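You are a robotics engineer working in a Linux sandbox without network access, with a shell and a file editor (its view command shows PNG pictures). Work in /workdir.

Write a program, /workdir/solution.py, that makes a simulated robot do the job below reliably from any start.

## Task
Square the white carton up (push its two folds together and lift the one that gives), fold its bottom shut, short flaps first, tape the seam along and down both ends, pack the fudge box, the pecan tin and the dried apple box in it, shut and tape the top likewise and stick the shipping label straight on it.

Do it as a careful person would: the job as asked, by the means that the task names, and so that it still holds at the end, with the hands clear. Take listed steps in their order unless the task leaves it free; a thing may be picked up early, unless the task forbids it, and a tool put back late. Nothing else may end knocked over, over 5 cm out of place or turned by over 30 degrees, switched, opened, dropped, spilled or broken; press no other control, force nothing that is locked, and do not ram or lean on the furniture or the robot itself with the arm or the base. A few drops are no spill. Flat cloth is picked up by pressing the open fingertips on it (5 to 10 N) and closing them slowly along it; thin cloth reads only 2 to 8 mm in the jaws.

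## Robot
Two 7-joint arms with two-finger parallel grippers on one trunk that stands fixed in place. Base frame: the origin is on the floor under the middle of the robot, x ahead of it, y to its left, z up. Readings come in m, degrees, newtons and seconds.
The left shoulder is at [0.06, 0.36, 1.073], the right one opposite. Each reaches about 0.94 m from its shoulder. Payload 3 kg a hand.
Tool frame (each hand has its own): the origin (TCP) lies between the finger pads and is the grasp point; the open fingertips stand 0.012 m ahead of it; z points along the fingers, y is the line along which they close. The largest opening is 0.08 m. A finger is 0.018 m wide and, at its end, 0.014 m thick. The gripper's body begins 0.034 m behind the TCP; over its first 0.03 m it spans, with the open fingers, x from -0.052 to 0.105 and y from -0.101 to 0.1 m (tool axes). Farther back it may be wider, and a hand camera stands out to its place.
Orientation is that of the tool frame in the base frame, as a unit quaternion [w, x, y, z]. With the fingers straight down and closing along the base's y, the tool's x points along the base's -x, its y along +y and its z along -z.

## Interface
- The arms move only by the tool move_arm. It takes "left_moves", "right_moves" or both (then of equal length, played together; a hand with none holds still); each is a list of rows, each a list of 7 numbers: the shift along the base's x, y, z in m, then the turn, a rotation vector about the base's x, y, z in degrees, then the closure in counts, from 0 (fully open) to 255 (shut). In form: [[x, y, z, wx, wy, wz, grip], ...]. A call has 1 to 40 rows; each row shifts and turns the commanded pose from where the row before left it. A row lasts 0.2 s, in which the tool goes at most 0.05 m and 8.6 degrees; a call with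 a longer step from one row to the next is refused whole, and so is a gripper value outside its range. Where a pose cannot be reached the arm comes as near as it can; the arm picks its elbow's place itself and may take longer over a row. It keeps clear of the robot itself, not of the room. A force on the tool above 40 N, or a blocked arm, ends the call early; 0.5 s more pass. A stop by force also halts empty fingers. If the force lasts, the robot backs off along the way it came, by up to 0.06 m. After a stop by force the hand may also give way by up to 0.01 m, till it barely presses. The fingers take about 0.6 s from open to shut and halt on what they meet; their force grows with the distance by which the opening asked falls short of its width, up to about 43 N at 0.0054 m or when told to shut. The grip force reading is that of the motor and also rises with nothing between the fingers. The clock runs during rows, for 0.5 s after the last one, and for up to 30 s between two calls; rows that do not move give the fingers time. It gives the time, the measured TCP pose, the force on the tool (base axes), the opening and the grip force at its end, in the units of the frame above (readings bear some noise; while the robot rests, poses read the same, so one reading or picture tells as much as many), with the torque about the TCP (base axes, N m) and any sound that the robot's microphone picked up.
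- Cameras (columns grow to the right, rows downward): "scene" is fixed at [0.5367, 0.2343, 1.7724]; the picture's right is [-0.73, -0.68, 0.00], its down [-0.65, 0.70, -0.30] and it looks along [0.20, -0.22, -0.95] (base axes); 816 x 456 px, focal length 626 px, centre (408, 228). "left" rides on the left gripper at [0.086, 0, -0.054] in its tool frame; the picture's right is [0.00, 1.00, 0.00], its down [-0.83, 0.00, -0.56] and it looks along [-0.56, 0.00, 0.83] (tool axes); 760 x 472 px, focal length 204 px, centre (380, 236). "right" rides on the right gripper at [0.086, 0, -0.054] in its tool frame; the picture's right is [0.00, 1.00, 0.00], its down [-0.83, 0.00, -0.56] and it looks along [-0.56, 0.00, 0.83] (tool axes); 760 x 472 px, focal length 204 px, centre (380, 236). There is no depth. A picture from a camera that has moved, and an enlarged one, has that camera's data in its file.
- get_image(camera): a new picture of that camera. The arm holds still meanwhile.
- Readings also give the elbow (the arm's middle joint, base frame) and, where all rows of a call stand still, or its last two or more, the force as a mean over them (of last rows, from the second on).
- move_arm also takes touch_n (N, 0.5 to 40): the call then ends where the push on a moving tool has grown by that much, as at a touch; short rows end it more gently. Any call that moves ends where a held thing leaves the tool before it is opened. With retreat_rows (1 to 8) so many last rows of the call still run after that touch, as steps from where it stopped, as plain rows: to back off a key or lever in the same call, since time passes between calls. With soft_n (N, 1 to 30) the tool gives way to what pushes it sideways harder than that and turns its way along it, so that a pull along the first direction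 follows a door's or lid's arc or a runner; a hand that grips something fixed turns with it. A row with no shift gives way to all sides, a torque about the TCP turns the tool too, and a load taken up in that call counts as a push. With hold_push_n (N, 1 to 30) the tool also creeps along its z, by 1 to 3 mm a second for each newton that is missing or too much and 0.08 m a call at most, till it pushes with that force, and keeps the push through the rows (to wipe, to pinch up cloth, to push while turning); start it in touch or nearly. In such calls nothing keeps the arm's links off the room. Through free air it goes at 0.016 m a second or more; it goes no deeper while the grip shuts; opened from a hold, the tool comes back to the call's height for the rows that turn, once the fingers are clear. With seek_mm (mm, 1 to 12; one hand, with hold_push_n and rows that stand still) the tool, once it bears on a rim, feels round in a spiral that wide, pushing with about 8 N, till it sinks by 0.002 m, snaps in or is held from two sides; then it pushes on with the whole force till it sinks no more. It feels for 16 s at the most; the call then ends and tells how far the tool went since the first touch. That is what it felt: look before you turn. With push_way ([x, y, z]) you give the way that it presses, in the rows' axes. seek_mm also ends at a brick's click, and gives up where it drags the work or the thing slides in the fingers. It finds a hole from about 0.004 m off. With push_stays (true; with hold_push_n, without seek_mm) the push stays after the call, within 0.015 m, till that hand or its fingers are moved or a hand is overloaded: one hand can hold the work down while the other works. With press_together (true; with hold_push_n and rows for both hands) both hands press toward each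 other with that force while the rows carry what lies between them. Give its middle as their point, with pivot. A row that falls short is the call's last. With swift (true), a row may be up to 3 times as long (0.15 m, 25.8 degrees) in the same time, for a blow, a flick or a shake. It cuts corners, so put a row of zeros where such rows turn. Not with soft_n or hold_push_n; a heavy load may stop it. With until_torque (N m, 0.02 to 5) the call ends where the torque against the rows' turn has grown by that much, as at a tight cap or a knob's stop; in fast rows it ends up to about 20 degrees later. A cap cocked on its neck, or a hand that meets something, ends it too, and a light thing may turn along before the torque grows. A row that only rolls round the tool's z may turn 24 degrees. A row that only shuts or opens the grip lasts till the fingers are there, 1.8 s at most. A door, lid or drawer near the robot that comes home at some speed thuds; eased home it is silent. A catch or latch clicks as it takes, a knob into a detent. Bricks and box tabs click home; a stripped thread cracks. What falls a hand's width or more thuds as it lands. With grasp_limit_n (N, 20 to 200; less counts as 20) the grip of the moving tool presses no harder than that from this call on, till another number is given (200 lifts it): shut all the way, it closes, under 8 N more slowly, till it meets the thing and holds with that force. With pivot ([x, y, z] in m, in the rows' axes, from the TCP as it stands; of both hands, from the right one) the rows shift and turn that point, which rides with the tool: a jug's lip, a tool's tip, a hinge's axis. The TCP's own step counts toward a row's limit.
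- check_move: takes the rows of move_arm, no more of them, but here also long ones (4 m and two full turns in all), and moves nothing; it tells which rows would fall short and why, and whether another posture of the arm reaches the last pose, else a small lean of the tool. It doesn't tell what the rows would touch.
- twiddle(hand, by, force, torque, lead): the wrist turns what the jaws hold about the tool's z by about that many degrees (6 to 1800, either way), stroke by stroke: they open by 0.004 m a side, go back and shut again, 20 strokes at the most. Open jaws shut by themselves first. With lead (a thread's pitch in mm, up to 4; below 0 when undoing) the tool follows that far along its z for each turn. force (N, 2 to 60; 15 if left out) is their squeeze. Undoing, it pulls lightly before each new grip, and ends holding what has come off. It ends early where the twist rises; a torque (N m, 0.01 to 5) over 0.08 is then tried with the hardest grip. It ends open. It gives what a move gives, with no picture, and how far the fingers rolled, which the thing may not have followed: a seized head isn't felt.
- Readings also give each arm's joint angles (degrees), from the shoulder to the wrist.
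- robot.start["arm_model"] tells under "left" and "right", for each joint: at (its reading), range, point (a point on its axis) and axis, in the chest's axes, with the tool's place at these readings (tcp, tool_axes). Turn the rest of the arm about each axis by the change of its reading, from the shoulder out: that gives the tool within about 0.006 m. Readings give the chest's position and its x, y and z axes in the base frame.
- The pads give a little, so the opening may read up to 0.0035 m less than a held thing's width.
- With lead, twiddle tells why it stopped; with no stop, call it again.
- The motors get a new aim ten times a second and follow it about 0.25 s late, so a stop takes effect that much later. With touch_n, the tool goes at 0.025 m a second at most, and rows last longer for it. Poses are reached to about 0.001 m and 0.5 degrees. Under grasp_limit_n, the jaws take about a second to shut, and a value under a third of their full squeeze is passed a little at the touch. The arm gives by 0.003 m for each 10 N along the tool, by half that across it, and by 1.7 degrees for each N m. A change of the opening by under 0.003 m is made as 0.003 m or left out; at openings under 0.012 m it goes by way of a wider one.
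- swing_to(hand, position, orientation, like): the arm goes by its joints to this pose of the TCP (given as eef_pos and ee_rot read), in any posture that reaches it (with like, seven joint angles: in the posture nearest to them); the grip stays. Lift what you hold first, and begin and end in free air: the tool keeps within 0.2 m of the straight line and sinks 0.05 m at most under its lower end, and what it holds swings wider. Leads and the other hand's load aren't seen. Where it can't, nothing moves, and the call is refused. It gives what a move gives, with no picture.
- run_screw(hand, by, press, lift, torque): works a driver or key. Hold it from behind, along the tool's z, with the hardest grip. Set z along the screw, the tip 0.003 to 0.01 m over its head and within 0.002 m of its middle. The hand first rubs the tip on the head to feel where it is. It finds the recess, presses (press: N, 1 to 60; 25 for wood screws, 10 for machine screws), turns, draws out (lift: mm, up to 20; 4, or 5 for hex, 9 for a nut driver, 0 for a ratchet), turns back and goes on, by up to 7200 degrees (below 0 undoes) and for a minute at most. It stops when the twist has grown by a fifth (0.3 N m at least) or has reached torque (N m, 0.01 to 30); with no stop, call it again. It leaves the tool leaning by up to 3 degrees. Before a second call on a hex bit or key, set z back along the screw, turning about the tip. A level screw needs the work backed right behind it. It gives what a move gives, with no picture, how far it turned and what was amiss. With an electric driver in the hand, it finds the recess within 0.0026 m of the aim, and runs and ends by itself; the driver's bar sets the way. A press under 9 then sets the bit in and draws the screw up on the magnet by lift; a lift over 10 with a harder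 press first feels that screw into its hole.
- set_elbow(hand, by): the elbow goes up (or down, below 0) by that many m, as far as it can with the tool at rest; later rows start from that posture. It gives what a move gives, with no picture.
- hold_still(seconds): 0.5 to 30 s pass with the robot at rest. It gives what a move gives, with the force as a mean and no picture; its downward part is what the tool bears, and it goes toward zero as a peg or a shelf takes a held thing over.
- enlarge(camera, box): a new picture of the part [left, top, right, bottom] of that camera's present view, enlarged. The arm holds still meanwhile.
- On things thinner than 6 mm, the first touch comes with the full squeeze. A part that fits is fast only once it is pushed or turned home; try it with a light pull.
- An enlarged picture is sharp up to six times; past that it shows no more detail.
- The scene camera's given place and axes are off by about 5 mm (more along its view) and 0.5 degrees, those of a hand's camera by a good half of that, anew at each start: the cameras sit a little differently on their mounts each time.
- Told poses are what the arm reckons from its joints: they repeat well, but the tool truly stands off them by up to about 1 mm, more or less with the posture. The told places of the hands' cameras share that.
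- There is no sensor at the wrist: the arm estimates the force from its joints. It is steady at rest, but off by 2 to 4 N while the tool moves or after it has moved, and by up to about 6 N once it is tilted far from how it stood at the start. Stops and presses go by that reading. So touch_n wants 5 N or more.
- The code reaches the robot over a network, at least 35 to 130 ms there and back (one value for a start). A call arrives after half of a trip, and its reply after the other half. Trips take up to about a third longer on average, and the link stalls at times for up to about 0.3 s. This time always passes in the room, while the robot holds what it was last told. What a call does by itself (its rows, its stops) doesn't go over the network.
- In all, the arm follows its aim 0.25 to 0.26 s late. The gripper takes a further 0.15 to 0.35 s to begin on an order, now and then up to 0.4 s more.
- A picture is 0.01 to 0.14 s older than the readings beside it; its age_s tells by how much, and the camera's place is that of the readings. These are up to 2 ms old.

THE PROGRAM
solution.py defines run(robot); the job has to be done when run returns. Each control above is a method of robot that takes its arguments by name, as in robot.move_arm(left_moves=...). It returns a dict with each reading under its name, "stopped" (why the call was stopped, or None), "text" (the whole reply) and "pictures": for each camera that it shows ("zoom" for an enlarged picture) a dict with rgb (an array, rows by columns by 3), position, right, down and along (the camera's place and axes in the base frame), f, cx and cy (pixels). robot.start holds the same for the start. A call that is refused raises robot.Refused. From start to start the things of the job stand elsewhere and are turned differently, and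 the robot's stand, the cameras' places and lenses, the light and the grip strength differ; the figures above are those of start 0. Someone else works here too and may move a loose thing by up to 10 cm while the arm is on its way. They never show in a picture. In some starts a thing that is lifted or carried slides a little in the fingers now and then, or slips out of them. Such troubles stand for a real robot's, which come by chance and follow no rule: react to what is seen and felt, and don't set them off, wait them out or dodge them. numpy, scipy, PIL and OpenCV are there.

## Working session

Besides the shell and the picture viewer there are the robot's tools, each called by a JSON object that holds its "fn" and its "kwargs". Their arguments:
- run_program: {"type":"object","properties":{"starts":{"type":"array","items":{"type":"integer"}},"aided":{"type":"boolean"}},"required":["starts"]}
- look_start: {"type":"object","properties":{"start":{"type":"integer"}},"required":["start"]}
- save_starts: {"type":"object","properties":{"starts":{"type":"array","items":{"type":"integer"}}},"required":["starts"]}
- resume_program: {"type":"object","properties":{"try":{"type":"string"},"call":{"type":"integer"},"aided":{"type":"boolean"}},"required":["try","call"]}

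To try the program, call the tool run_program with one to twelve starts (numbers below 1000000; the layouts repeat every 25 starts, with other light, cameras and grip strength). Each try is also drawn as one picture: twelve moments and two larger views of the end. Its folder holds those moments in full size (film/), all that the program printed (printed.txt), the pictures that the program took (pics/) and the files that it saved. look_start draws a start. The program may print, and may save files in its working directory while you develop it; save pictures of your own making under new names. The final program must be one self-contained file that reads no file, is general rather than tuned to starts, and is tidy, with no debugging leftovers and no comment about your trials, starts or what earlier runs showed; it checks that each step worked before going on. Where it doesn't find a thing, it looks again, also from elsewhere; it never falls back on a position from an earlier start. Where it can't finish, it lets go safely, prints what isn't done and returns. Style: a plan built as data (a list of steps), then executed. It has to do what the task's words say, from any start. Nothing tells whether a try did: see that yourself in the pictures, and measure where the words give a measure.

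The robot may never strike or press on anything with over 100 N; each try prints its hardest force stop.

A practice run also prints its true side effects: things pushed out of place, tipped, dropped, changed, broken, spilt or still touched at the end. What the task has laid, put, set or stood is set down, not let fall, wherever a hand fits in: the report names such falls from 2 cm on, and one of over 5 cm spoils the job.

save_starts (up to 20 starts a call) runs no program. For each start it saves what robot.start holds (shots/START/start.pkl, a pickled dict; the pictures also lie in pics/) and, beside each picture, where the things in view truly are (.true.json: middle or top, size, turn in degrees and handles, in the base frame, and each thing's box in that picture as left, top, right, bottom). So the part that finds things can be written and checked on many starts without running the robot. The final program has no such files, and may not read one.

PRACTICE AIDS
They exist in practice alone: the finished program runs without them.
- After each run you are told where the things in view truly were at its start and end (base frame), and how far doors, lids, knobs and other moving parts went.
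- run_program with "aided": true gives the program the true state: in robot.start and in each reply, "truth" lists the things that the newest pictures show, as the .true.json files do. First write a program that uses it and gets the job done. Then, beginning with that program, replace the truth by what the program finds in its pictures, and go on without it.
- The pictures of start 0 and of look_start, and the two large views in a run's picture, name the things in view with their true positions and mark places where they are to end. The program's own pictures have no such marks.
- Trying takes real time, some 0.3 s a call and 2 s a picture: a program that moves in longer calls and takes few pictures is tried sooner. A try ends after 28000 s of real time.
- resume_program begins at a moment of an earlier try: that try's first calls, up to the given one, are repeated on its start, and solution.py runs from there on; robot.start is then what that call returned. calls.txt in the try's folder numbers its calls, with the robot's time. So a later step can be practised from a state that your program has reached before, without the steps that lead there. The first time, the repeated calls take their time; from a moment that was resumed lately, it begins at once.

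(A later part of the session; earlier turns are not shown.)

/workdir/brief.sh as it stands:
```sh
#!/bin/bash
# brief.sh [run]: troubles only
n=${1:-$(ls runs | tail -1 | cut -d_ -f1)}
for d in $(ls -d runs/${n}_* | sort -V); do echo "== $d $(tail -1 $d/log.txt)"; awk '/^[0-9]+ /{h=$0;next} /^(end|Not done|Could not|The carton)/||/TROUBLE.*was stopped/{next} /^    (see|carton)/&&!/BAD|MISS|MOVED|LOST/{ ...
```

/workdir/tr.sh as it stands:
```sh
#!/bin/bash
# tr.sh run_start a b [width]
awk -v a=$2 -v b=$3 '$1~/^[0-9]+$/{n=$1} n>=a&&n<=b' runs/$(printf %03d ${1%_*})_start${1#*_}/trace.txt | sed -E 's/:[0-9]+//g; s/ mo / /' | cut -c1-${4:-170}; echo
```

```bash
cd /workdir && cat src/d_hand.py
```

```text
# ---------------------------------------------------------------- getting about, looking, and moving loose things

Hold = namedtuple("Hold", "name hand grasp")
NOWHERE = np.empty((0, 3))


class Handling:
    """What the steps of the job have in common."""

    def __init__(self, robot):
        self.rig = Rig(robot)
        self.scene = Scene(self.rig)
        self.station = self.gun_home = self.held = None
        self.lost, self.outcomes, self.views = set(), [], {}

    def travel(self, place, goals, height=0.28, then=None, direct=False):
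        """Take the hands to their goals over the top of everything."""
        paths = {hand: over(place.inverse.pose(self.rig.aim[hand]), goal, height) for hand, goal in goals.items()}
        self.rig.fly(place, paths, then, direct)

    def go_home(self, *hands):
        """Take the hands to where they overlook the carton, elbows out."""
        rig = self.rig
        goals = {hand: self.station.pose(HOME[hand]) for hand in hands}
        goals = {hand: goal for hand, goal in goals.items() if np.linalg.norm(goal.p - rig.aim[hand].p) > 0.002}
        if goals:
            self.travel(BASE, goals, 0.2)
        for hand, goal in goals.items():
            rig.settle(hand, rig.arms[hand].solve(goal, ELBOW_OUT, 60, keep_elbow=True)[0])

    def make_way(self, hand, pose):
        """Take the other hand aside if this one is to come near its half of the table."""
        if hand * self.station.local(pose.p)[1] < 0.1:
            self.travel(BASE, {-hand: SURVEY[-hand].moved((-0.15, -0.2 * hand, 0))})

    def lookouts(self):
        """Ever more pictures of the table, from one place after another."""
        views = []
        if self.station:
            self.travel(self.station, PEERING)
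            views += self.scene.look(*HANDS)
        for x, y, apart, z in ((0, 0, 0, 0), (0.05, -0.08, 0, 0), (-0.05, 0.1, 0, 0.05), (-0.15, 0, 0.25, 0)):
            self.travel(BASE, {hand: pose.moved((x, y + hand * apart, z)) for hand, pose in SURVEY.items()})
            views += self.scene.look(*HANDS)
            yield views

    def observe(self, *guesses, hands=HANDS):
        """Look at the carton with free hands and tell how it is, starting from guesses."""
        scene = self.scene
        self.go_home(*hands)
        views = scene.look(*hands)
        if not scene.seek_carton(views, guesses or [scene.carton, *self.outcomes]):
            self.lost.add(CARTON)
            raise Trouble("the carton is not where it should be")
        self.views, self.outcomes = dict(zip(hands, views)), []
        return scene.carton

    # -------- after a mishap

    def let_go(self):
        """Set down what is held and take both hands off the work."""
        rig = self.rig
        for _ in range(3):
            if self.held:
                with suppress(Trouble):
                    rig.grip([self.held.hand], 0)
                    self.set_down(self.scene.things[self.held.name].place)
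        if self.held:
            self.lose()
        for hand in HANDS:
            with suppress(Trouble):
                rig.grip([hand], min(OPEN, rig.opening(hand) + 0.02))
                if rig.aim[hand].p[2] < 0.27:
                    rig.move(BASE, {hand: [rig.aim[hand].backed(0.045)]}, 0.015)
            with suppress(Trouble):
                rig.shift(hand, max(0, 0.3 - rig.aim[hand].p[2]) * Z)

    def lose(self):
        self.lost.add(self.held.name)
        self.held = None

    def recover(self):
        """See how the carton is now, and find what has been lost."""
        scene = self.scene
        if CARTON in self.lost:
            self.search(CARTON, scene.seek_lost_carton)
        elif self.station:
            self.observe()
        for name in list(self.lost):
            self.search(name, partial(scene.seek, name, lost=True))

    def search(self, name, seek):
        if not any(map(seek, self.lookouts())):
            raise Trouble(f"the {name} is not to be found")
        self.lost.remove(name)
        self.observe()

    def sight(self, name, *hands):
        """Look at a thing where it is thought to be and tell how it lies."""
        if not self.scene.seek(name, self.scene.look(*hands)):
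            self.lost.add(name)
            raise Trouble(f"the {name} is not where it should be")
        return self.scene.things[name]

    # -------- choosing grasps and places

    def feasible(self, hand, pose, chart):
        """Whether the hand can take a pose near the table, whose heights the chart gives."""
        return clears(pose, chart) and self.rig.arms[hand].reaches(pose)

    def holds(self, thing, neat):
        """The feasible ways to take a thing, best first. A neat one serves for packing it or taping with it."""
        teams, barred = [[LEFT], [RIGHT]] if thing.name == GUN else [[RIGHT, LEFT]], 0
        if neat and thing.name == GUN:
            teams = [[LEFT]] if self.station.local(thing.pose(GUN_GRASP).p)[1] > 0.1 else []
        elif neat:
            barred = ON_FLAPS * footprint(self.station.point(block((-0.135, 0.135), (-0.2, 0.2), [0])))
            teams = [[hand for hand in teams[0] if self.rig.arms[hand].slack(self.station.pose(packing(0.03 * hand, 0.2, 0))) > 0.008]]
        charts = [np.maximum(self.scene.heights([thing.name], margin), barred) for margin in (0.015, 0.005)[not neat:]]
        return (Hold(thing.name, hand, grasp) for hands, chart, grasp in product(teams, charts, grasps(thing, neat)) for hand in hands
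                if self.feasible(hand, thing.pose(grasp), chart))

    def onward(self, hold, neat, spot):
        """The poses that follow the hover over a thing, which is to be used or set down at the spot."""
        thing = self.scene.things[hold.name]
        pose = thing.pose(hold.grasp)
        if neat and hold.name == GUN:
            return [pose, *(passing()[:1] if thing.stance else map(self.station.pose, poising(self.scene.carton.rim)))]
        return [pose, *over(pose, spot.pose(hold.grasp), 0.1)] if spot else [pose]

    def choose_hold(self, name, neat=False, spot=None):
        """The best way to take a thing that the arm can go through with, if there is one."""
        rig, chart = self.rig, self.scene.heights(but=[name], margin=0)
        for hold in islice(self.holds(self.scene.things[name], neat), 30):
            then = self.onward(hold, neat, spot)
            if ((not spot or self.feasible(hold.hand, then[-1], chart))
                    and rig.route(hold.hand, over(rig.aim[hold.hand], hovering(then[0])), then)[1] < EASY):
                return hold
        return None

    def free_spot(self, hold, room):
        """The nearest place out of the way where a thing can be set down and taken again neatly, or failing that, taken in any way."""
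        (name, hand, grasp), scene, rig = hold, self.scene, self.rig
        thing, arm, room = scene.things[name], rig.arms[hand], [self.station.point(WORK_ROOM), room]
        if name != GUN:
            room.append(hand_points(scene.things[GUN].pose(GUN_GRASP)))
        limit, inland = cv2.erode(ceiling(np.vstack(room)), np.ones((5, 5))), depth(scene.table) > 0.02
        chart, crowded = (scene.heights(but=[name], margin=margin) for margin in (0.01, 0.01 if name == GUN else 0.04))
        spots = [Place(x, y, thing.yaw + turn) for x, y, _ in GRID[::4, ::4][(inland & (crowded == 0) & (limit > 0))[::4, ::4]]
                 for turn in (range(-180, 180, 20) if name == GUN else range(-90, 91, 30))]
        roof = thing.resting(BASE).roof()
        makeshift = None
        for spot in sorted(spots, key=lambda spot: spot.distance(thing) + 0.001 * abs(spot.yaw - thing.yaw)):
            top, pose = spot.point(roof), spot.pose(grasp)
            if (arm.slack(pose) > 0 and cells(inland, top).mean() > 0.93 and not cells(crowded, top).any() and not pokes(top, limit)
                    and self.feasible(hand, pose, chart) and rig.route(hand, [hovering(pose)], [pose], direct=True)[1] < EASY):
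                if any(self.handy(later, spot) for later in self.holds(thing.resting(spot), neat=True)):
                    return spot
                if not makeshift and spot.distance(arm.shoulder) < 0.72 and spot.distance(thing) + 0.001 * abs(spot.yaw - thing.yaw) > 0.08:
                    makeshift = spot
        if not makeshift:
            raise Trouble(f"there is no room for the {name}")
        return makeshift

    def handy(self, hold, spot):
        """Whether the hold is well within reach when the thing lies at the spot, and turned to suit the wrist."""
        arm, pose = self.rig.arms[hold.hand], spot.pose(hold.grasp)
        twist = wrap(bearing(pose.R[:, 0]) - bearing(pose.p - arm.shoulder))
        return arm.slack(pose) > 0.02 and (-85 < twist < -40 if hold.name == GUN else abs(twist - 30 * hold.hand) < 45)

    # -------- taking and setting down

    def approach(self, name, neat=False, spot=None):
        """Come down close over a thing that is seen to lie still, and tell how to take it."""
        rig, things = self.rig, self.scene.things
        for _ in range(4):
            thing, hold = things[name], self.choose_hold(name, neat, spot)
            if not hold:
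                raise Trouble(f"the {name} can't be reached")
            then = self.onward(hold, neat, spot)
            self.make_way(hold.hand, then[0])
            self.travel(BASE, {hold.hand: hovering(then[0])}, then={hold.hand: then})
            if self.lies_still(thing, hold.hand):
                rig.move(things[name], {hold.hand: [hold.grasp.backed(0.025).moved(0.01 * Z)] * 3}, 0.02)
                if self.scene.confirms(name, self.scene.look(hold.hand)):
                    return hold
        raise Trouble(f"the {name} does not stay in its place")

    def lies_still(self, thing, hand):
        seen = self.sight(thing.name, *HANDS if thing.askew else [hand])
        turn = wrap(seen.yaw - thing.yaw, thing.period)
        if seen.stance == thing.stance:
            self.scene.things[thing.name] = seen.turned_to(thing.yaw + turn)
        return seen.stance == thing.stance and seen.place.distance(thing) < 0.012 and abs(turn) < 12

    def check_held(self):
        name, hand, _ = self.held
        if self.rig.opening(hand) < 0.012:
            self.lose()
            raise Trouble(f"the {name} is not in the hand")

    def take(self, hold, neat=True):
        (name, hand, grasp), rig = hold, self.rig
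        thing = self.scene.things[name]
        if name == GUN:
            self.gun_home = self.gun_home or thing.place
        rig.move(thing, {hand: [grasp.backed(0.025), grasp]}, 0.007)
        self.held = hold
        rig.move(thing, {hand: [grasp.jaws(0)] * (1 if neat else 8)}, grasp_limit_n=200 if name == GUN else 20)
        self.check_held()
        if neat and abs(rig.opening(hand) - (np.ptp(HANDLE[:, 1]) if name == GUN else thing.size[1])) > 0.015:
            self.lose()
            raise Trouble(f"the {name} is askew in the hand")
        rig.shift(hand, 0.02 * Z, 0.01)

    def carry(self, goal):
        """Take what is held to a pose of the hand, as low as the things on the way allow; the heavy gun goes round the carton."""
        (name, hand, grasp), start = self.held, self.rig.aim[self.held.hand]
        roof, chart = self.scene.things[name].resting(BASE).roof(), self.scene.heights(but=[name], margin=0.02)
        bulk = np.vstack([(np.vstack([roof, roof * (1, 1, 0)]) - grasp.p) @ grasp.R, HAND_POINTS])
        for height, bend in product(sweep(0.05, 0.5, 0.01), (0, 0.05, 0.1) if name == GUN else [0]):
            way = [pose.moved(max(0, height - pose.p[2]) * Z).jaws(0) for pose in (start, goal)]
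            if bend:
                straight = between(*way)
                way.insert(1, straight[len(straight) // 2].moved(bend * Y))
            points = np.vstack([bulk @ pose.R.T + pose.p for pose in way[:1] + line(way)])
            if (points[:, 2] > cells(chart, points) + 0.025).all():
                break
        self.rig.fly(BASE, {hand: way + [goal.jaws(0)]}, direct=name == GUN)
        self.check_held()

    def lower(self, pose):
        """Bring what is held down to the pose, or only till it meets something; tell whether it got there."""
        rig, hand = self.rig, self.held.hand
        with suppress(Trouble):
            rig.move(BASE, {hand: [pose.jaws(0)]}, 0.005, touch_n=20)
        return rig.pose(hand).p[2] < pose.p[2] + 0.008

    def set_down(self, spot):
        self.check_held()
        (name, hand, grasp), rig = self.held, self.rig
        self.carry(spot.pose(grasp.moved(0.045 * Z)))
        landed = self.lower(spot.pose(grasp.moved(0.0015 * Z)))
        rig.grip([hand], grasp.w)
        self.held, self.scene.things[name] = None, self.scene.things[name].resting(spot)
        if not landed:
            self.lost.add(name)
            raise Trouble(f"the {name} has not come down flat")
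        rig.move(spot, {hand: [grasp.moved(0.03 * Z), grasp.moved(0.11 * Z)]}, 0.03)

    def transfer(self, name, room=NOWHERE, spot=None):
        """Move a thing to the spot, or else to a handy place outside the room."""
        hold = self.approach(name, spot=spot)
        spot = spot or self.free_spot(hold, room)
        self.take(hold, neat=False)
        self.set_down(spot)
        self.go_home(hold.hand)
        self.go_home(*HANDS)

    def make_handy(self, name, room=NOWHERE):
        """See to it that a thing lies outside the room and can be taken neatly."""
        for _ in range(3):
            if not pokes(self.scene.things[name].roof(), ceiling(room)) and self.choose_hold(name, neat=True):
                return
            self.uncover(name, room)
            self.transfer(name, room)

    def uncover(self, name, room):
        """If a thing can't be taken, part it from its neighbours."""
        scene, thing = self.scene, self.scene.things[name]
        around = thing.place.point(lattice(((-0.12, 0.12), (-0.12, 0.12), (0, 0)), 0.015))
        beside = pokes(scene.carton.place.point(LID), ceiling(around)) and not scene.carton.lying and not scene.carton.holds(thing)
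        if beside and not self.choose_hold(name):
            self.slide(self.place_off(thing))
        for other in sorted((scene.things[other] for other in LOOSE if other != name), key=thing.place.distance):
            if (thing.place.distance(other) < 0.2 and not scene.carton.holds(other)
                    and not self.choose_hold(name) and self.choose_hold(other.name)):
                self.transfer(other.name, np.vstack([room, around]))
        if name == GUN and not self.choose_hold(name):
            self.draw_gun_out()

    # -------- shifting the carton

    def pinch(self, *hands):
        self.rig.grip(hands, 0, grasp_limit_n=200)
        if not all(0.0015 < self.rig.opening(hand) < 0.007 for hand in hands):
            raise Trouble("the flap is not between the fingers")

    def place_off(self, thing):
        """The place farthest from the thing that the carton can be slid to."""
        carton, chart = self.scene.carton, self.scene.heights(but=[CARTON, *self.scene.contents()], margin=0)
        bare = (chart == 0) & (depth(self.scene.table) > 0.01)
        places = [carton.place.shifted(x, y) for x, y, _ in lattice(((-0.03, 0.09), (-0.15, 0.15), (0, 0)), 0.03)]
        return max((place for place in places
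                    if all(cells(bare, carton.place.toward(place, part).point(LID)).all() for part in (0.5, 1))
                    and all(self.feasible(side, place.pose(sliding(side, carton, 0.03, 70)), chart) for side in HANDS)),
                   key=thing.place.distance, default=carton.place)

    def slide(self, goal):
        """Take the standing carton between both hands and slide it to the goal."""
        rig, carton, start = self.rig, self.scene.carton, self.scene.carton.place
        way, chart = [start.toward(goal, part) for part in sweep(0, 1, 0.2)], self.scene.heights(but=[CARTON, *self.scene.contents()])
        tilts = both(lambda side: next((tilt for tilt in (79, 70) if all(
            clears(place.pose(sliding(side, carton, 0.02, tilt)), chart, 0.015) for place in way)), 60))

        def poses(*gaps_and_lifts):
            return both(lambda side: [sliding(side, carton, gap, tilts[side]).moved(lift * Z) for gap, lift in gaps_and_lifts])

        steps, held = ((0.04, 0.07), (0.03, 0.02), (0.01, 0)), poses((-0.007, 0.004))
        self.outcomes = [carton.at(goal)]
        rig.fly(start, poses(steps[0]), poses(*steps), direct=True)
        rig.move(start, poses(*steps), 0.02)
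        rig.move(start, poses((0, 0), (-0.007, 0)), 0.004)
        if carton.spread:
            self.pinch(*HANDS)
        rig.move(BASE, both(lambda side: [place.pose(held[side][0]) for place in way]), 0.012)
        rig.move(goal, poses((-0.007, 0), (0, 0)), 0.004)
        rig.grip(HANDS, rig.aim[LEFT].w)
        rig.move(goal, poses(*steps[::-1]), 0.02)
        self.observe(carton.at(goal))

    def centre(self):
        """See to it that the standing carton is at the station."""
        for _ in range(2):
            carton = self.scene.carton
            if self.station.distance(carton) > 0.025 or abs(carton.yaw - self.station.yaw) > 8:
                self.slide(self.station)

    # -------- righting a fallen gun

    def shove_gun(self, choices):
        """Each choice is where the gun would come to lie and the strokes that take it there. Make one that leaves it room."""
        rig, scene = self.rig, self.scene
        chart, whole = scene.heights(but=[GUN], margin=0.005), scene.heights(margin=0)
        leeway = np.minimum(depth((chart == 0) & scene.table), 0.01)
        for _, strokes in sorted(choices, key=lambda choice: -cells(leeway, choice[0]).sum()):
            for stroke, hand in product(strokes, HANDS):
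                if (clears(stroke[0], whole) and all(self.feasible(hand, pose, chart) for pose in stroke)
                        and rig.route(hand, over(rig.aim[hand], stroke[0]), stroke)[1] < EASY):
                    self.make_way(hand, stroke[0])
                    self.travel(BASE, {hand: stroke[0].moved(0.04 * Z)}, then={hand: stroke})
                    self.lost.add(GUN)
                    rig.move(BASE, {hand: stroke}, 0.007)
                    self.recover()
                    return
        raise Trouble("the tape gun can't be got at")

    def tip_gun_over(self):
        """Tip the gun from its edge onto a side, the proper one if there is room."""
        gun = self.scene.things[GUN]
        parts, proper = gun.resting(BASE).solids(), sin(GUN_RESTS[gun.stance][0])
        marks = [0.095 * Z] + [middle for middle in (part.mean(axis=0) for part in parts) if middle[2] > 0.1]
        self.shove_gun([(gun.place.point(np.vstack(parts) @ rot(X, 90 * side) + 0.04 * side * Y),
                         [[gun.place.pose(Pose(mark + side * y * Y, rot(Z, turn) @ reaching(tilt), 0)) for y in (-0.06, 0.75 * mark[2] - 0.04)]
                          for mark, tilt, turn in product(marks, (20, 40, 60, 80), range(0, 360, 30))]) for side in (proper, -proper)])

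    def draw_gun_out(self):
        """Press on the gun's roll and slide it toward the robot."""
        gun = self.scene.things[GUN]
        place = Place(gun.x, gun.y, bearing(gun[:2] - self.rig.arms[LEFT].shoulder[:2]))
        presses = [place.pose(tip_at(vec(-0.02, 0, gun.lift + 0.047), reaching(tilt), 0, 0.02)) for tilt in (0, 7, 14, 21)]
        shifts = [rot(Z, place.yaw + turn) @ vec(-0.11, 0, 0) for turn in sorted(range(-80, 81, 20), key=abs)]
        self.shove_gun([(gun.roof() + shift, [[press.moved(0.03 * Z), press, press.moved(shift)] for press in presses]) for shift in shifts])

    def roll_gun_over(self):
        """Hold the gun up, and let the right hand roll it round by the end of its handle."""
        rig, gun = self.rig, self.scene.things[GUN]
        left, turn = passing()[0], [passing(roll)[1] for roll in sweep(0, -180, 30)]
        self.make_way(LEFT, left)
        self.take(self.approach(GUN, neat=True))
        self.carry(left)
        self.travel(BASE, {RIGHT: turn[0].backed(0.045).jaws(0.06)}, then={RIGHT: turn})
        rig.move(BASE, {RIGHT: [turn[0].jaws(0.06)]}, 0.015)
        self.lost.add(GUN)
        self.hand_over(LEFT, 0.07)
        rig.move(BASE, {RIGHT: turn})
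        rig.move(BASE, {LEFT: [left.jaws(0.06)]}, 0.015)
        self.hand_over(RIGHT, 0.045)
        self.make_way(LEFT, left)
        self.held, self.scene.things[GUN] = Hold(GUN, LEFT, GUN_GRASP), gun._replace(stance=0)
        self.set_down(gun.place.shifted(0, -2 * GUN_GRASP.p[1]))
        self.recover()

    def hand_over(self, giver, distance):
        rig = self.rig
        rig.grip([-giver], 0, grasp_limit_n=200)
        if rig.opening(-giver) < 0.015:
            raise Trouble("the tape gun is not in the other hand")
        rig.grip([giver], 0.06)
        rig.move(BASE, {giver: [rig.aim[giver].backed(distance)]}, 0.02)

    def ready_gun(self):
        """See to it that the gun lies on its proper side, handy and out of the way."""
        for _ in range(3):
            if self.scene.things[GUN].stance > 1:
                self.tip_gun_over()
                continue
            self.make_handy(GUN, self.station.point(WORK_ROOM))
            if not self.scene.things[GUN].stance:
                return
            self.roll_gun_over()
        raise Trouble("the tape gun does not lie on its proper side")
```

```bash
cd /workdir && W=170 ./brief.sh 076 | cut -c1-190 | tail -n +91 | head -30; ./tr.sh 76_166 196 215 200; ./tr.sh 76_168 340 366 200
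```

```text
== runs/076_start173 end @562 1189s
13 pack the fudge box @244 482s
    see 250 fudge box [2 2 -0]   MOVED [21 -84] 0
18 tape one half of the top @337 680s
   ! 382 775s mo carry:1419<set_down:1432 |l p[805 429 100] w0.0 F[0 0 -0] q[15 49 -27 90 77 40 68] stopped in row 17 (left hand): the held thing left the tool; the comma
20 tape the other half of the top @430 895s
   ! 453 935s mo carry:1419<roll_tape:1924 |l p[818 437 94] w0.0 F[1 -1 -2] q[-32 54 29 87 24 29 72] stopped in row 5 (left hand): the held thing left the tool; the comma
== runs/076_start174 end @269 762s
6 tape one half of the bottom @91 201s
   ! 106 226s mo carry:1419<roll_tape:1924 |l p[720 522 142] w0.0 F[1 -0 4] q[-78 63 64 113 11 16 13] |r p[669 55 196] w30.3 F[0 0 9] q[-1 42 34 95 51 39 69] stopped in r
    see 122 tape gun [0 2 -1]  [0. 0. 0. 0.] MOVED [-34 -128] -82 LOST? c[0.792 0.491 0.769] size[0.307 0.125 0.058]
6 tape one half of the bottom @125 266s
   ! 173 362s mo feel:1903<roll_tape:1937 |l p[643 455 232] w0.0 F[-1 0 3] q[-83 31 63 133 114 47 -84] stopped in row 3 (left hand): the held thing left the tool; the com
15:29:17
196 399s approach<tape_half |l p[765 662 66] w60.1 F[2 -1 1] q[-42 56 20 81 20 33 99] |r p[664 70 193] w30.2 F[-0 -0 20] q[-0 43 35 95 51 38 70] 
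198 401s take<tape_half |l p[776 656 35] w60.1 F[2 0 1] q[-40 61 20 77 19 32 99] |r p[664 69 193] w30.2 F[-0 -0 20] q[-0 43 35 95 51 38 70] 
199 402s take<tape_half |l p[776 655 36] w22.0 F[2 -1 1] q[-40 61 20 77 20 32 99] |r p[664 70 193] w30.2 F[-0 -0 20] q[-0 43 35 95 51 38 70] 
200 403s take<tape_half |l p[776 655 54] w22.0 F[1 -0 -6] q[-40 58 19 78 20 33 100] |r p[664 70 193] w30.2 F[-0 0 20] q[-0 43 35 95 51 38 70] 
201 408s carry<roll_tape |l p[704 482 186] w22.0 F[5 2 -4] q[-89 81 76 121 0 14 -36] |r p[664 69 193] w30.2 F[-2 0 21] q[-0 43 35 95 51 38 70] 
202 410s roll_tape<tape_half |l p[694 454 400] w0.0 F[5 1 0] q[-96 58 94 125 3 17 -21] 
##    ! 202 410s roll_tape<tape_half |l p[694 454 400] w0.0 F[5 1 0] q[-96 58 94 125 3 17 -21] stopped in row 6 (left hand): the held thing left the tool; the commanded pose is now the measured one
##    TROUBLE 202 Trouble('a move was stopped (stopped in row 6 (left hand): the held thing left the tool; the commanded pose is now the measured one)')
## Could not tape one half of the bottom: a move was stopped (stopped in row 6 (left hand): the held thing left the tool; the commanded pose is now the measured one).
203 411s let_go |l p[694 454 400] w0.0 F[4 1 0] q[-96 58 94 125 3 17 -21] |r p[664 70 196] w30.2 F[0 -1 7] q[-0 43 35 95 51 38 70] 
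204 412s let_go |l p[694 454 400] w20.2 F[4 1 0] q[-96 58 94 125 3 17 -21] |r p[664 70 196] w30.2 F[-0 -1 7] q[-0 43 35 95 51 38 70] 
205 413s let_go |l p[694 454 400] w20.2 F[5 1 0] q[-96 58 94 125 3 17 -21] |r p[664 70 196] w30.2 F[-0 -1 7] q[-0 43 35 95 51 38 70] 
206 415s let_go |r p[665 70 198] w50.4 F[-1 0 6] q[-0 43 35 95 51 38 69] 
207 416s let_go |r p[666 32 218] w50.0 F[0 1 -1] q[-4 38 35 98 52 42 69] 
208 417s let_go |r p[666 32 296] w50.0 F[-0 -0 1] q[-5 31 35 98 50 47 76] 
209 420s travel<go_home |l p[705 410 301] w79.9 F[4 -1 3] q[-64 50 61 91 23 75 72] |r p[585 -90 297] w79.9 F[-1 0 -1] q[-24 11 39 124 74 58 54] 
##     carton 211 [0.651 0.152 5.889] [87 53 53 89 89]  err [2 -1 -0 -1 -2 0 1 1] [0.75 0.02 0.  ] 
212 423s travel<lookouts |l p[655 340 300] w79.9 F[4 -1 2] q[-66 27 65 111 18 61 77] |r p[655 -20 296] w79.9 F[-1 -2 -0] q[-5 23 32 104 35 45 90] 
215 425s travel<lookouts |l p[659 520 420] w79.9 F[4 0 2] q[-69 29 58 83 9 88 77] |r p[660 -201 417] w79.9 F[0 -0 -1] q[-17 8 24 101 32 70 86] 
##     see tape gun False

340 736s pinch<fold_long_flaps |l p[753 345 162] w3.4 F[-1 3 2] q[-40 61 34 81 54 78 64] 
341 741s fold_long_flaps |l p[683 337 122] w3.4 F[-0 4 0] q[-56 62 46 102 53 66 -33] 
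342 742s fold_long_flaps |l p[696 338 144] w3.4 F[-1 2 -0] q[-52 57 43 100 55 68 -7] |r p[655 131 147] w3.4 F[2 -3 -2] q[9 60 24 79 82 64 93] 
343 743s fold_long_flaps |r p[655 131 147] w30.2 F[2 -2 2] q[10 60 24 79 82 64 94] 
344 744s fold_long_flaps |r p[657 85 150] w30.2 F[1 -2 3] q[5 56 24 85 81 67 87] 
345 747s fold_long_flaps |r p[680 144 193] w80.1 F[2 -2 3] q[21 48 15 78 58 46 74] 
346 749s fold_long_flaps |r p[686 144 158] w80.1 F[0 -2 4] q[21 53 15 75 58 46 72] 
347 750s fold_long_flaps |l p[696 338 144] w30.2 F[-0 1 1] q[-52 57 43 100 55 68 -7] 
348 752s fold_long_flaps |l p[694 384 148] w30.2 F[-0 3 0] q[-54 57 40 97 53 73 -1] 
349 754s fold_long_flaps |r p[686 145 127] w30.2 F[-0 -3 12] q[21 56 16 73 59 44 70] 
350 756s fold_long_flaps |r p[686 144 202] w50.4 F[2 -2 1] q[21 49 15 76 57 47 75] 
351 758s travel<go_home |l p[707 481 301] w79.8 F[1 1 0] q[-49 39 31 85 43 86 62] |r p[630 -30 304] w80.1 F[2 -1 1] q[3 20 16 109 72 62 59] 
##     carton 353 [0.677 0.233 6.143] [93 43 40 88 88]  err [0 2 0 -1 -0 1 2 2] [0.54 0.02 0.  ] 
## 18 tape one half of the top @353 758s
354 761s hold_shut<tape_half |r p[686 146 193] w80.1 F[1 -3 2] q[22 50 15 76 58 47 74] 
355 764s hold_shut<tape_half |r p[686 146 138] w50.4 F[1 -2 9] q[21 55 16 74 59 45 70] 
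##     carton 356 [0.677 0.233 6.312] [90 70 78 90 90] [0.55 0.01 0.  ]
357 766s hold_shut<tape_half |r p[686 144 136] w30.5 F[1 -2 10] q[21 56 16 74 59 45 70] 
358 767s hold_shut<tape_half |r p[686 143 124] w30.5 F[2 -1 12] q[21 57 16 73 59 44 69] 
##    TROUBLE 358 Trouble('the long flaps have caught on each other')
## Could not tape one half of the top: the long flaps have caught on each other.
359 768s let_go |l p[707 480 302] w79.8 F[-1 3 -0] q[-49 38 31 85 43 86 62] |r p[687 144 124] w30.5 F[2 -3 11] q[21 57 16 73 59 44 69] 
360 769s let_go |l p[707 480 302] w79.8 F[-1 3 -0] q[-49 38 31 85 43 86 62] |r p[686 144 124] w30.5 F[2 -3 11] q[21 57 16 73 59 44 69] 
361 770s let_go |r p[688 144 127] w50.7 F[1 -2 9] q[21 57 16 73 59 44 69] 
362 772s let_go |r p[689 107 145] w50.4 F[1 -2 1] q[18 51 16 80 60 46 68] 
363 773s let_go |r p[689 107 304] w50.4 F[1 -3 -0] q[18 38 15 80 55 54 81] 
364 774s travel<go_home |r p[630 -30 305] w80.1 F[0 -3 2] q[2 20 17 109 72 62 59] 
##     carton 366 [0.677 0.233 6.143] [93 46 45 89 89]  err [-1 1 1 -0 -0 0 1 1] [0.58 0.01 0.  ] 
## 18 tape one half of the top @366 774s
```

```bash
cd /workdir && ./tr.sh 76_174 166 186 170; ls runs/076_start174/film runs/076_start166/film; cat pic.py; grep -n "get_image" runs/076_start166/calls.txt | sed -n 1,200p | awk '{print $1}' | tr '\n' ' ' | cut -c1-600
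```

```text
166 348s roll_tape<tape_half |r p[670 12 160] w70.0 F[-0 0 3] q[-2 42 31 99 57 39 63] 
167 354s roll_tape<tape_half |l p[644 434 292] w21.9 F[1 1 -1] q[-88 10 74 136 120 44 -82] 
168 356s roll_tape<tape_half |l p[642 466 233] w26.9 F[0 7 4] q[-83 30 62 133 113 48 -82] 
169 357s feel<roll_tape |l p[642 466 233] w26.9 F[1 7 3] q[-83 30 62 133 113 48 -82] 
170 358s feel<roll_tape |l p[642 465 233] w26.7 F[1 8 3] q[-83 30 62 133 113 48 -82] 
171 359s feel<roll_tape |l p[643 463 233] w26.7 F[2 10 4] q[-83 30 63 133 113 47 -83] 
172 360s feel<roll_tape |l p[643 462 234] w26.7 F[2 11 5] q[-83 30 63 133 114 47 -83] |r p[672 7 160] w70.0 F[-0 -8 4] q[-2 42 31 99 56 39 63] 
173 362s feel<roll_tape |l p[643 455 232] w0.0 F[-1 0 3] q[-83 31 63 133 114 47 -84] 
##    ! 173 362s feel<roll_tape |l p[643 455 232] w0.0 F[-1 0 3] q[-83 31 63 133 114 47 -84] stopped in row 3 (left hand): the held thing left the tool; the commanded pos
##    TROUBLE 173 Trouble('a move was stopped (stopped in row 3 (left hand): the held thing left the tool; the commanded pose is now the measured one)')
## Could not tape one half of the bottom: a move was stopped (stopped in row 3 (left hand): the held thing left the tool; the commanded pose is now the measured one).
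174 362s let_go |l p[643 455 232] w0.0 F[-1 0 4] q[-83 31 63 133 114 47 -84] 
175 363s let_go |l p[643 455 232] w20.1 F[-1 0 4] q[-83 31 63 133 114 47 -84] 
176 364s let_go |l p[604 476 235] w20.1 F[0 -0 2] q[-91 25 65 139 111 53 -80] 
177 366s let_go |l p[604 477 300] w20.1 F[-1 -1 3] q[-105 7 80 142 115 61 -67] 
178 367s let_go |r p[670 12 160] w80.1 F[1 2 2] q[-2 42 31 99 57 39 63] 
179 368s let_go |r p[671 -26 185] w80.1 F[-1 2 2] q[-6 37 30 103 57 43 62] 
180 370s let_go |r p[671 -26 299] w80.1 F[0 1 2] q[-7 26 30 102 54 50 73] 
181 373s travel<go_home |l p[711 390 301] w79.7 F[-1 0 3] q[-52 40 45 90 36 79 65] |r p[590 -110 300] w80.1 F[0 3 3] q[-20 10 32 124 74 62 54] 
##     carton 183 [ 0.629  0.143 13.167] [87 90 90 90 90]  err [1 -1 -0 0 -2 -1 -1 0] [0.8  0.01 0.  ] 
184 376s travel<lookouts |l p[661 318 300] w79.7 F[0 0 2] q[-49 19 46 110 30 63 71] |r p[660 -40 300] w80.1 F[-0 0 3] q[-4 21 28 105 38 47 87] 

runs/076_start166/film:
00_0s.png
01_35s.png
02_69s.png
03_99s.png
04_130s.png
05_163s.png
06_197s.png
07_249s.png
08_313s.png
09_387s.png
10_508s.png
11_631s.png

runs/076_start174/film:
00_0s.png
01_41s.png
02_71s.png
03_100s.png
04_126s.png
05_158s.png
06_208s.png
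07_281s.png
08_354s.png
09_470s.png
10_615s.png
11_762s.png
import sys,pickle,zlib,glob,cv2,numpy as np
# pic.py cols box|- run_start:call[:i] ...
cols=int(sys.argv[1]);box=None if sys.argv[2]=='-' else list(map(int,sys.argv[2].split(',')));ims=[]
for a in sys.argv[3:]:
    r,n,*i=a.split(':');r,s=r.split('_')
    raw=pickle.loads(zlib.decompress(open(glob.glob(f'runs/{int(r):03d}_start{s}/see_{int(n):03d}_*')[0],'rb').read()))[2]
    for k in (map(int,i[0]) if i else range(len(raw))):
        im=cv2.imdecode(raw[k][0]['rgb'],1)[...,::-1]
        if box: im=im[box[1]:box[3],box[0]:box[2]]
        f=min(1500/cols/im.shape[1],3);im=cv2.resize(im,None,fx=f,fy=f,interpolation=cv2.INTER_CUBIC);cv2.putText(im,a,(3,14),0,.5,(0,255,255));ims.append(im)
ims+=[ims[0]*0]*(-len(ims)%cols)
cv2.imwrite('v/a.png',np.vstack([np.hstack(ims[i:i+cols]) for i in range(0,len(ims),cols)]))
2:2 3:3 9:9 11:11 23:23 24:24 26:26 27:27 29:29 30:30 32:32 33:33 35:35 36:36 38:38 48:48 50:50 60:60 62:62 72:72 74:74 91:91 92:92 100:100 101:101 109:109 110:110 118:118 119:119 124:124 125:125 141:141 142:142 150:150 151:151 158:158 163:163 185:185 186:186 189:189 193:193 195:195 197:197 210:210 211:211 213:213 214:214 216:216 217:217 219:219 220:220 222:222 223:223 225:225 226:226 232:232 233:233 235:235 236:236 238:238 239:239 241:241 242:242 244:244 245:245 247:247 248:248 
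```

View /workdir/runs/076_start174/film.png

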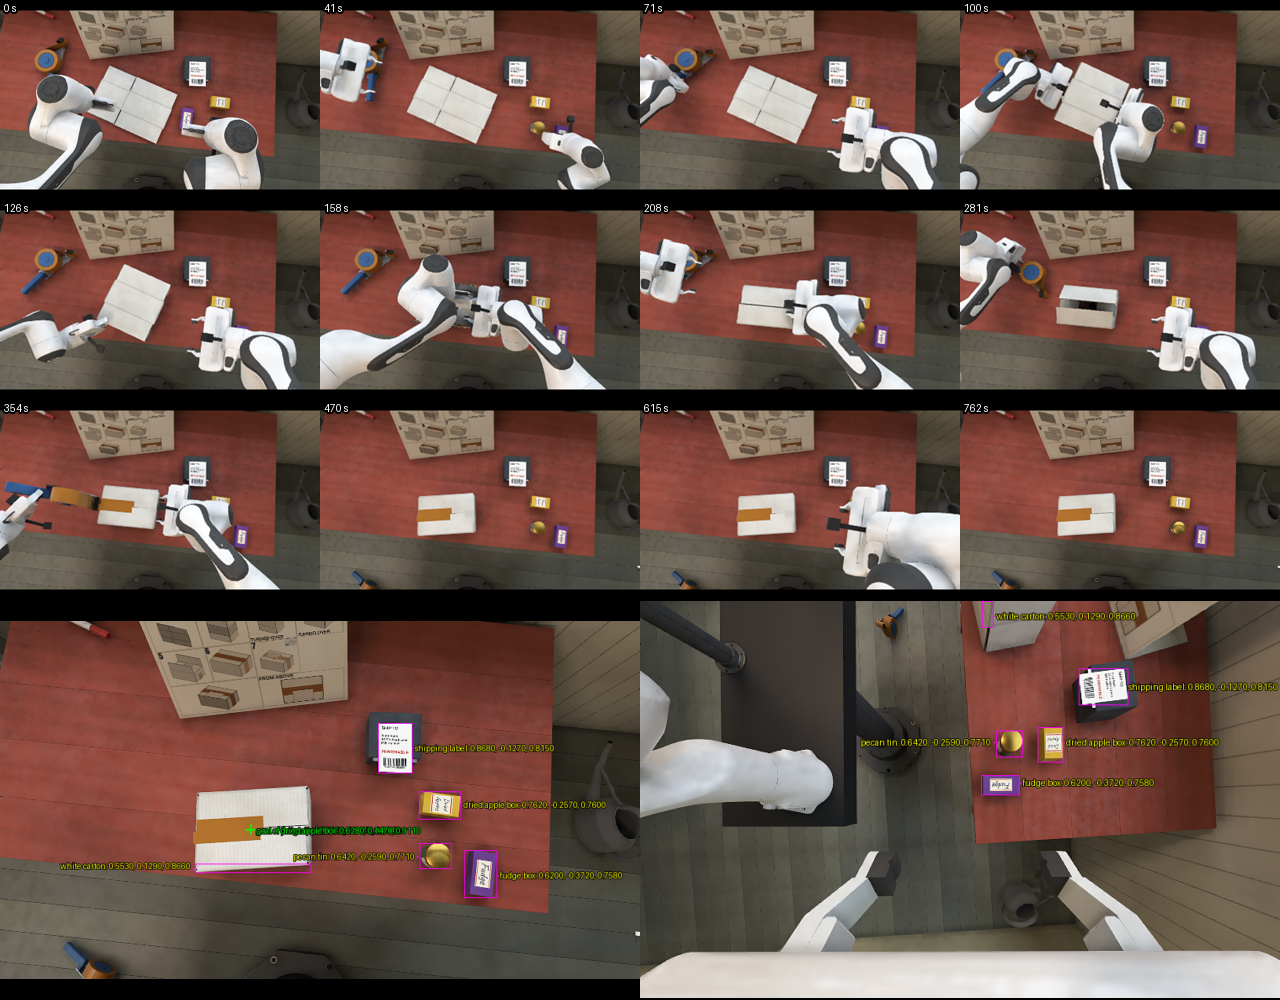

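```bash
cd /workdir && ./tr.sh 76_174 143 167 130; cat v/passes.py; R=076 python3 - < v/passes.py | cut -c1-200 | head -60
```

```text
143 307s hold_shut<tape_half |r p[669 54 193] w30.1 F[-0 1 29] q[1 42 31 95 54 40 68] 
##     carton 144 [0.659 0.144 3.592] [87 90 90 90 90]  err [3 -1 1 -1 -0 -0 0 0] [0.82 0.   0.  ] 
145 309s sw travel<approach |l p[710 390 300] w80.1 F[-1 1 4] q[-52 40 44 90 37 79 64] |r p[669 54 193] w30.1 F[-1 1 30] q[1 42 31
146 312s travel<approach |l p[711 585 144] w80.1 F[-2 0 3] q[-46 39 25 99 21 43 83] |r p[669 54 193] w30.1 F[-0 2 30] q[1 42 31 95
##     see 147 tape gun [-0 0 -0]  
148 316s approach<tape_half |l p[705 596 66] w60.0 F[1 -1 3] q[-46 47 24 97 20 37 80] |r p[669 54 193] w30.1 F[0 2 32] q[1 42 31 9
150 318s take<tape_half |l p[713 585 35] w60.0 F[-0 -1 1] q[-44 52 24 95 20 35 79] |r p[669 54 193] w30.1 F[-0 1 32] q[1 42 31 95 
151 319s take<tape_half |l p[712 585 34] w21.9 F[-0 -0 1] q[-44 52 24 95 20 35 79] |r p[669 54 193] w30.1 F[-0 1 32] q[1 42 31 95 
152 320s take<tape_half |l p[712 585 55] w21.9 F[-1 -0 -3] q[-44 49 24 96 20 36 80] |r p[669 54 193] w30.1 F[-0 1 32] q[1 42 31 95
153 324s carry<roll_tape |l p[711 468 185] w21.9 F[1 -0 -1] q[-87 80 75 120 3 14 -38] |r p[669 54 193] w30.1 F[2 1 29] q[1 42 31 9
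154 326s roll_tape<tape_half |l p[701 440 400] w21.9 F[1 1 -1] q[-94 57 94 124 6 15 -23] |r p[669 54 193] w30.1 F[0 0 31] q[1 42 3
155 328s sw roll_tape<tape_half |l p[701 441 400] w21.9 F[1 2 -1] q[-94 36 91 121 50 25 -53] |r p[669 54 193] w30.1 F[0 0 30] q[1 
156 330s sw roll_tape<tape_half |l p[701 440 400] w21.9 F[1 1 -2] q[-76 9 62 118 80 48 -66] |r p[669 54 193] w30.1 F[-1 0 31] q[1 
157 332s roll_tape<tape_half |l p[646 263 356] w21.9 F[0 0 -0] q[-70 -27 78 134 140 33 -70] |r p[669 54 193] w30.1 F[0 2 30] q[1 4
158 334s feel<roll_tape |l p[646 262 351] w21.9 F[0 -0 -1] q[-71 -27 79 134 141 33 -70] |r p[669 54 193] w30.1 F[0 1 31] q[1 42 31
159 335s feel<roll_tape |l p[647 263 349] w21.9 F[-1 1 -1] q[-72 -27 79 134 141 33 -71] |r p[669 54 193] w30.1 F[0 2 31] q[1 42 31
160 336s feel<roll_tape |l p[647 263 347] w21.9 F[0 1 -2] q[-72 -27 80 134 142 33 -71] |r p[669 54 193] w30.1 F[0 2 31] q[1 42 31 
161 337s feel<roll_tape |l p[646 263 345] w21.9 F[0 1 -2] q[-72 -27 80 135 142 34 -71] |r p[669 54 193] w30.1 F[0 2 31] q[1 42 31 
162 338s feel<roll_tape |l p[647 263 343] w21.9 F[0 1 -1] q[-73 -26 80 135 142 34 -71] |r p[669 54 193] w30.1 F[0 2 31] q[1 42 31 
163 340s feel<roll_tape |l p[646 263 342] w21.9 F[-0 1 1] q[-73 -27 80 135 143 35 -72] |r p[669 54 193] w30.1 F[0 2 31] q[1 42 31 
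164 341s feel<roll_tape |l p[646 263 340] w21.9 F[1 1 5] q[-73 -26 80 135 144 35 -72] |r p[669 54 193] w30.1 F[-0 2 31] q[1 42 31 
165 345s roll_tape<tape_half |l p[638 377 340] w21.9 F[2 0 4] q[-78 -20 70 139 130 44 -73] |r p[669 54 193] w30.1 F[-0 1 31] q[1 4
166 348s roll_tape<tape_half |r p[670 12 160] w70.0 F[-0 0 3] q[-2 42 31 99 57 39 63] 
167 354s roll_tape<tape_half |l p[644 434 292] w21.9 F[1 1 -1] q[-88 10 74 136 120 44 -82] 

import glob,re,os
for d in sorted(sum((glob.glob(f'runs/{r}_*') for r in os.environ['R'].split()),[])):
    if not os.path.exists(d+'/trace.txt'): continue
    txt=open(d+'/trace.txt').read()
    for part in re.split(r'\n## (?=\d+ )',txt):
        if not re.match(r'\d+ tape',part) or 'feel' not in part: continue
        if os.environ.get('TOP') and int(part.split()[0])<15: continue
        L=part.split('\n');see=[l for l in L if 'see' in l and 'tape gun' in l]
        P=lambda l:re.search(r'\|l p\[(\S+) (\S+) (\S+)\] w(\S+) F\[(\S+) (\S+) (\S+)\] q\[(.*?)\]',l).groups()
        i=[k for k,l in enumerate(L) if ' feel' in l];g=[k for k in range(1,len(i)) if i[k]>i[k-1]+1]
        if not g: continue
        a,b=i[:g[0]],i[g[0]:];car=[l for l in L[:i[0]] if 'carton' in l and '[' in l][-1]
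        tk=[l for l in L if ' take' in l]
        t0,t1,t2,w0,w1,w2,c=[P(L[k]) for k in(a[0],a[-1],a[-1]+1,b[0],b[-1],b[-1]+1,b[-1]+2)]
        print(d[6:8]+'_'+d.split('start')[1],part.split()[0].rjust(2),'see',see[0].split('gun')[1].split(']')[0].ljust(10),'z',P(tk[1])[2],'top n',len(a),'z',t1[2],'dF',int(t1[6])-int(t0[6]),int(t2[6])-int(t0[6]),'w',t2[3],'| wall n',str(len(b)).rjust(2),'dF',int(w1[5])-int(w0[5]),int(w1[6])-int(w0[6]),'->',int(w2[5])-int(w0[5]),int(w2[6])-int(w0[6]),'w',w2[3],c[3],'q',w0[7],'TROUBLE'*('TROUBLE' in part))
76_163  6 see  [-3 -0 -0 z 34 top n 7 z 340 dF 7 5 w 21.9 | wall n  9 dF 7 0 -> 8 2 w 22.1 22.1 q -38 16 12 133 120 65 -73 
76_163  8 see  [-3 0 0   z 34 top n 8 z 338 dF 7 6 w 21.9 | wall n  8 dF 6 -1 -> 8 -1 w 22.1 22.2 q -37 20 12 128 116 66 -70 
76_163 18 see  [-2 -1 -0 z 34 top n 10 z 262 dF 8 6 w 21.9 | wall n  7 dF 6 1 -> 8 2 w 22.1 22.2 q -78 57 60 118 100 35 -88 
76_163 20 see  [-3 1 0   z 35 top n 9 z 265 dF 8 7 w 21.9 | wall n  8 dF 6 -1 -> 6 0 w 22.1 22.3 q -20 29 -6 127 124 74 -76 
76_164  6 see  [-1 1 0   z 35 top n 7 z 341 dF 6 4 w 21.9 | wall n  7 dF 7 0 -> 9 0 w 21.9 22.2 q -63 13 44 143 125 62 -80 
76_164  8 see  [-1 -0 -0 z 36 top n 8 z 339 dF 8 6 w 21.9 | wall n  8 dF 6 -1 -> 8 0 w 21.9 22.2 q -48 12 29 141 124 64 -78 
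76_164 18 see  [-1 -1 -0 z 35 top n 8 z 266 dF 6 6 w 21.9 | wall n  7 dF 7 1 -> 8 3 w 21.9 22.2 q -144 -39 127 138 143 93 -64 
76_164 20 see  [-1 -0 0  z 35 top n 9 z 265 dF 7 6 w 21.9 | wall n  8 dF 7 0 -> 8 1 w 21.9 22.2 q -144 -38 127 141 142 94 -66 
76_165  6 see  [-1 -1 -0 z 35 top n 8 z 339 dF 5 4 w 22.1 | wall n  7 dF 6 0 -> 5 1 w 22.7 22.7 q -9 19 -18 130 118 75 -67 
76_165  8 see  [1 1 0    z 35 top n 7 z 340 dF 7 6 w 22.1 | wall n  5 dF 7 1 -> 5 0 w 22.4 22.7 q -72 29 49 127 103 54 -72 
76_165 18 see  [-2 -1 -0 z 34 top n 8 z 266 dF 7 6 w 22.1 | wall n  6 dF 6 0 -> 6 2 w 23.0 22.7 q -80 47 56 127 103 44 -87 
76_165 20 see  [-2 1 0   z 37 top n 9 z 266 dF 7 5 w 22.1 | wall n  5 dF 6 0 -> 6 0 w 22.4 22.4 q -70 45 48 120 98 49 -79 
76_167  6 see  [-2 -1 0  z 35 top n 9 z 337 dF 8 6 w 22.1 | wall n  7 dF 6 2 -> 7 4 w 22.1 22.5 q -106 80 62 127 -111 -25 93 
76_167  8 see  [-0 -2 -1 z 36 top n 8 z 339 dF 8 6 w 22.0 | wall n 10 dF 6 0 -> 8 1 w 22.3 22.7 q -88 22 52 137 101 61 -74 
76_167 18 see  [-1 0 0   z 35 top n 8 z 266 dF 6 6 w 22.0 | wall n  6 dF 6 2 -> 9 2 w 22.0 22.3 q -81 33 44 135 104 59 -85 
76_167 20 see  [-0 0 0   z 38 top n 10 z 265 dF 7 5 w 22.0 | wall n  7 dF 6 -1 -> 7 -1 w 22.0 22.5 q -82 42 50 127 96 51 -81 TROUBLE
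76_167 20 see  [-2 -0 0  z 36 top n 8 z 266 dF 5 5 w 22.0 | wall n  7 dF 6 -1 -> 6 0 w 22.0 22.3 q -89 50 59 126 91 43 -82 
76_168  6 see  [-2 2 1   z 35 top n 7 z 340 dF 6 5 w 21.8 | wall n  7 dF 5 2 -> 8 2 w 22.1 22.1 q -81 26 52 131 113 53 -78 
76_168  8 see  [-1 -0 -0 z 36 top n 9 z 338 dF 8 6 w 21.8 | wall n  4 dF 5 1 -> 7 2 w 22.1 22.1 q -75 20 45 136 119 58 -79 
76_169  6 see  [-0 -2 -0 z 36 top n 5 z 345 dF 7 5 w 22.0 | wall n  9 dF 6 1 -> 7 0 w 22.0 22.6 q -138 -27 115 141 136 84 -61 
76_169  8 see  [1 -2 -0  z 35 top n 5 z 345 dF 6 6 w 22.0 | wall n  9 dF 9 0 -> 9 2 w 22.0 22.2 q -80 26 60 135 114 51 -81 
76_169 18 see  [0 -2 -0  z 36 top n 8 z 266 dF 8 7 w 22.0 | wall n  8 dF 8 0 -> 8 1 w 22.0 22.4 q -32 29 11 128 122 68 -80 
76_169 20 see  [0 0 0    z 36 top n 7 z 268 dF 7 5 w 22.0 | wall n  7 dF 6 1 -> 7 1 w 22.0 22.2 q -52 32 32 128 117 60 -84 
76_170  6 see  [-1 1 0   z 36 top n 7 z 341 dF 8 5 w 21.8 | wall n  5 dF 6 0 -> 8 0 w 21.8 21.8 q -114 86 80 124 11 25 -22 
76_170  8 see  [-1 -1 -0 z 36 top n 8 z 340 dF 8 7 w 21.8 | wall n  7 dF 6 0 -> 7 0 w 21.8 22.2 q -110 74 77 121 34 31 -38 
76_170 18 see  [-1 -1 -0 z 32 top n 8 z 264 dF 9 8 w 21.8 | wall n  6 dF 5 0 -> 7 0 w 21.8 21.8 q -101 81 71 113 32 30 -44 
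76_170 20 see  [-2 -1 -0 z 35 top n 10 z 263 dF 7 7 w 21.8 | wall n  8 dF 6 0 -> 10 1 w 21.8 21.8 q -91 56 53 112 67 50 -62 TROUBLE
76_171  6 see  [-0 3 1   z 35 top n 9 z 337 dF 7 7 w 22.0 | wall n  7 dF 7 1 -> 5 1 w 22.0 22.0 q -143 -31 120 136 133 88 -59 
76_171  8 see  [0 3 1    z 36 top n 9 z 337 dF 5 5 w 22.0 | wall n  8 dF 5 2 -> 8 2 w 22.0 22.0 q -72 28 53 131 112 52 -79 
76_171 18 see  [-1 -1 0  z 37 top n 9 z 264 dF 6 5 w 22.0 | wall n  9 dF 6 0 -> 8 0 w 22.0 22.0 q -60 41 41 120 106 53 -81 
76_171 20 see  [0 2 0    z 37 top n 9 z 264 dF 6 5 w 22.0 | wall n  7 dF 6 -1 -> 7 2 w 22.0 22.0 q -60 38 39 124 108 56 -83 
76_172  6 see  [-2 3 0   z 35 top n 8 z 340 dF 6 4 w 22.0 | wall n  7 dF 7 0 -> 8 2 w 22.0 22.0 q -14 19 -18 131 114 78 -66 
76_172  8 see  [-3 2 0   z 35 top n 7 z 341 dF 6 7 w 22.0 | wall n  6 dF 6 0 -> 6 3 w 22.0 22.0 q -94 41 68 129 92 42 -73 
76_172 18 see  [-3 1 0   z 35 top n 9 z 264 dF 8 8 w 22.0 | wall n  9 dF 8 1 -> 9 1 w 22.0 22.0 q -88 55 62 124 87 38 -80 
76_172 20 see  [-3 -1 -0 z 37 top n 9 z 266 dF 9 5 w 22.0 | wall n  6 dF 7 1 -> 7 4 w 22.0 22.0 q -74 47 49 119 93 48 -77 
76_173  6 see  [-1 0 0   z 35 top n 8 z 340 dF 7 6 w 21.8 | wall n  7 dF 8 -1 -> 8 2 w 21.8 22.2 q 2 22 -24 128 119 77 -65 
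76_173  8 see  [-2 1 0   z 35 top n 7 z 341 dF 7 5 w 21.8 | wall n  7 dF 7 0 -> 6 0 w 21.8 22.2 q 6 23 -27 127 120 78 -64 
76_173 18 see  [-1 1 0   z 36 top n 9 z 265 dF 6 7 w 21.8 | wall n  8 dF 8 1 -> 6 2 w 21.8 22.2 q 2 33 -23 126 125 82 -71 TROUBLE
76_173 20 see  [-1 0 -0  z 36 top n 8 z 266 dF 5 4 w 21.8 | wall n  8 dF 7 2 -> 10 1 w 21.8 22.2 q -3 32 -17 123 121 80 -70 Traceback (most recent call last):
  File "<stdin>", line 14, in <module>
  File "<stdin>", line 9, in <lambda>
AttributeError: 'NoneType' object has no attribute 'groups'
```

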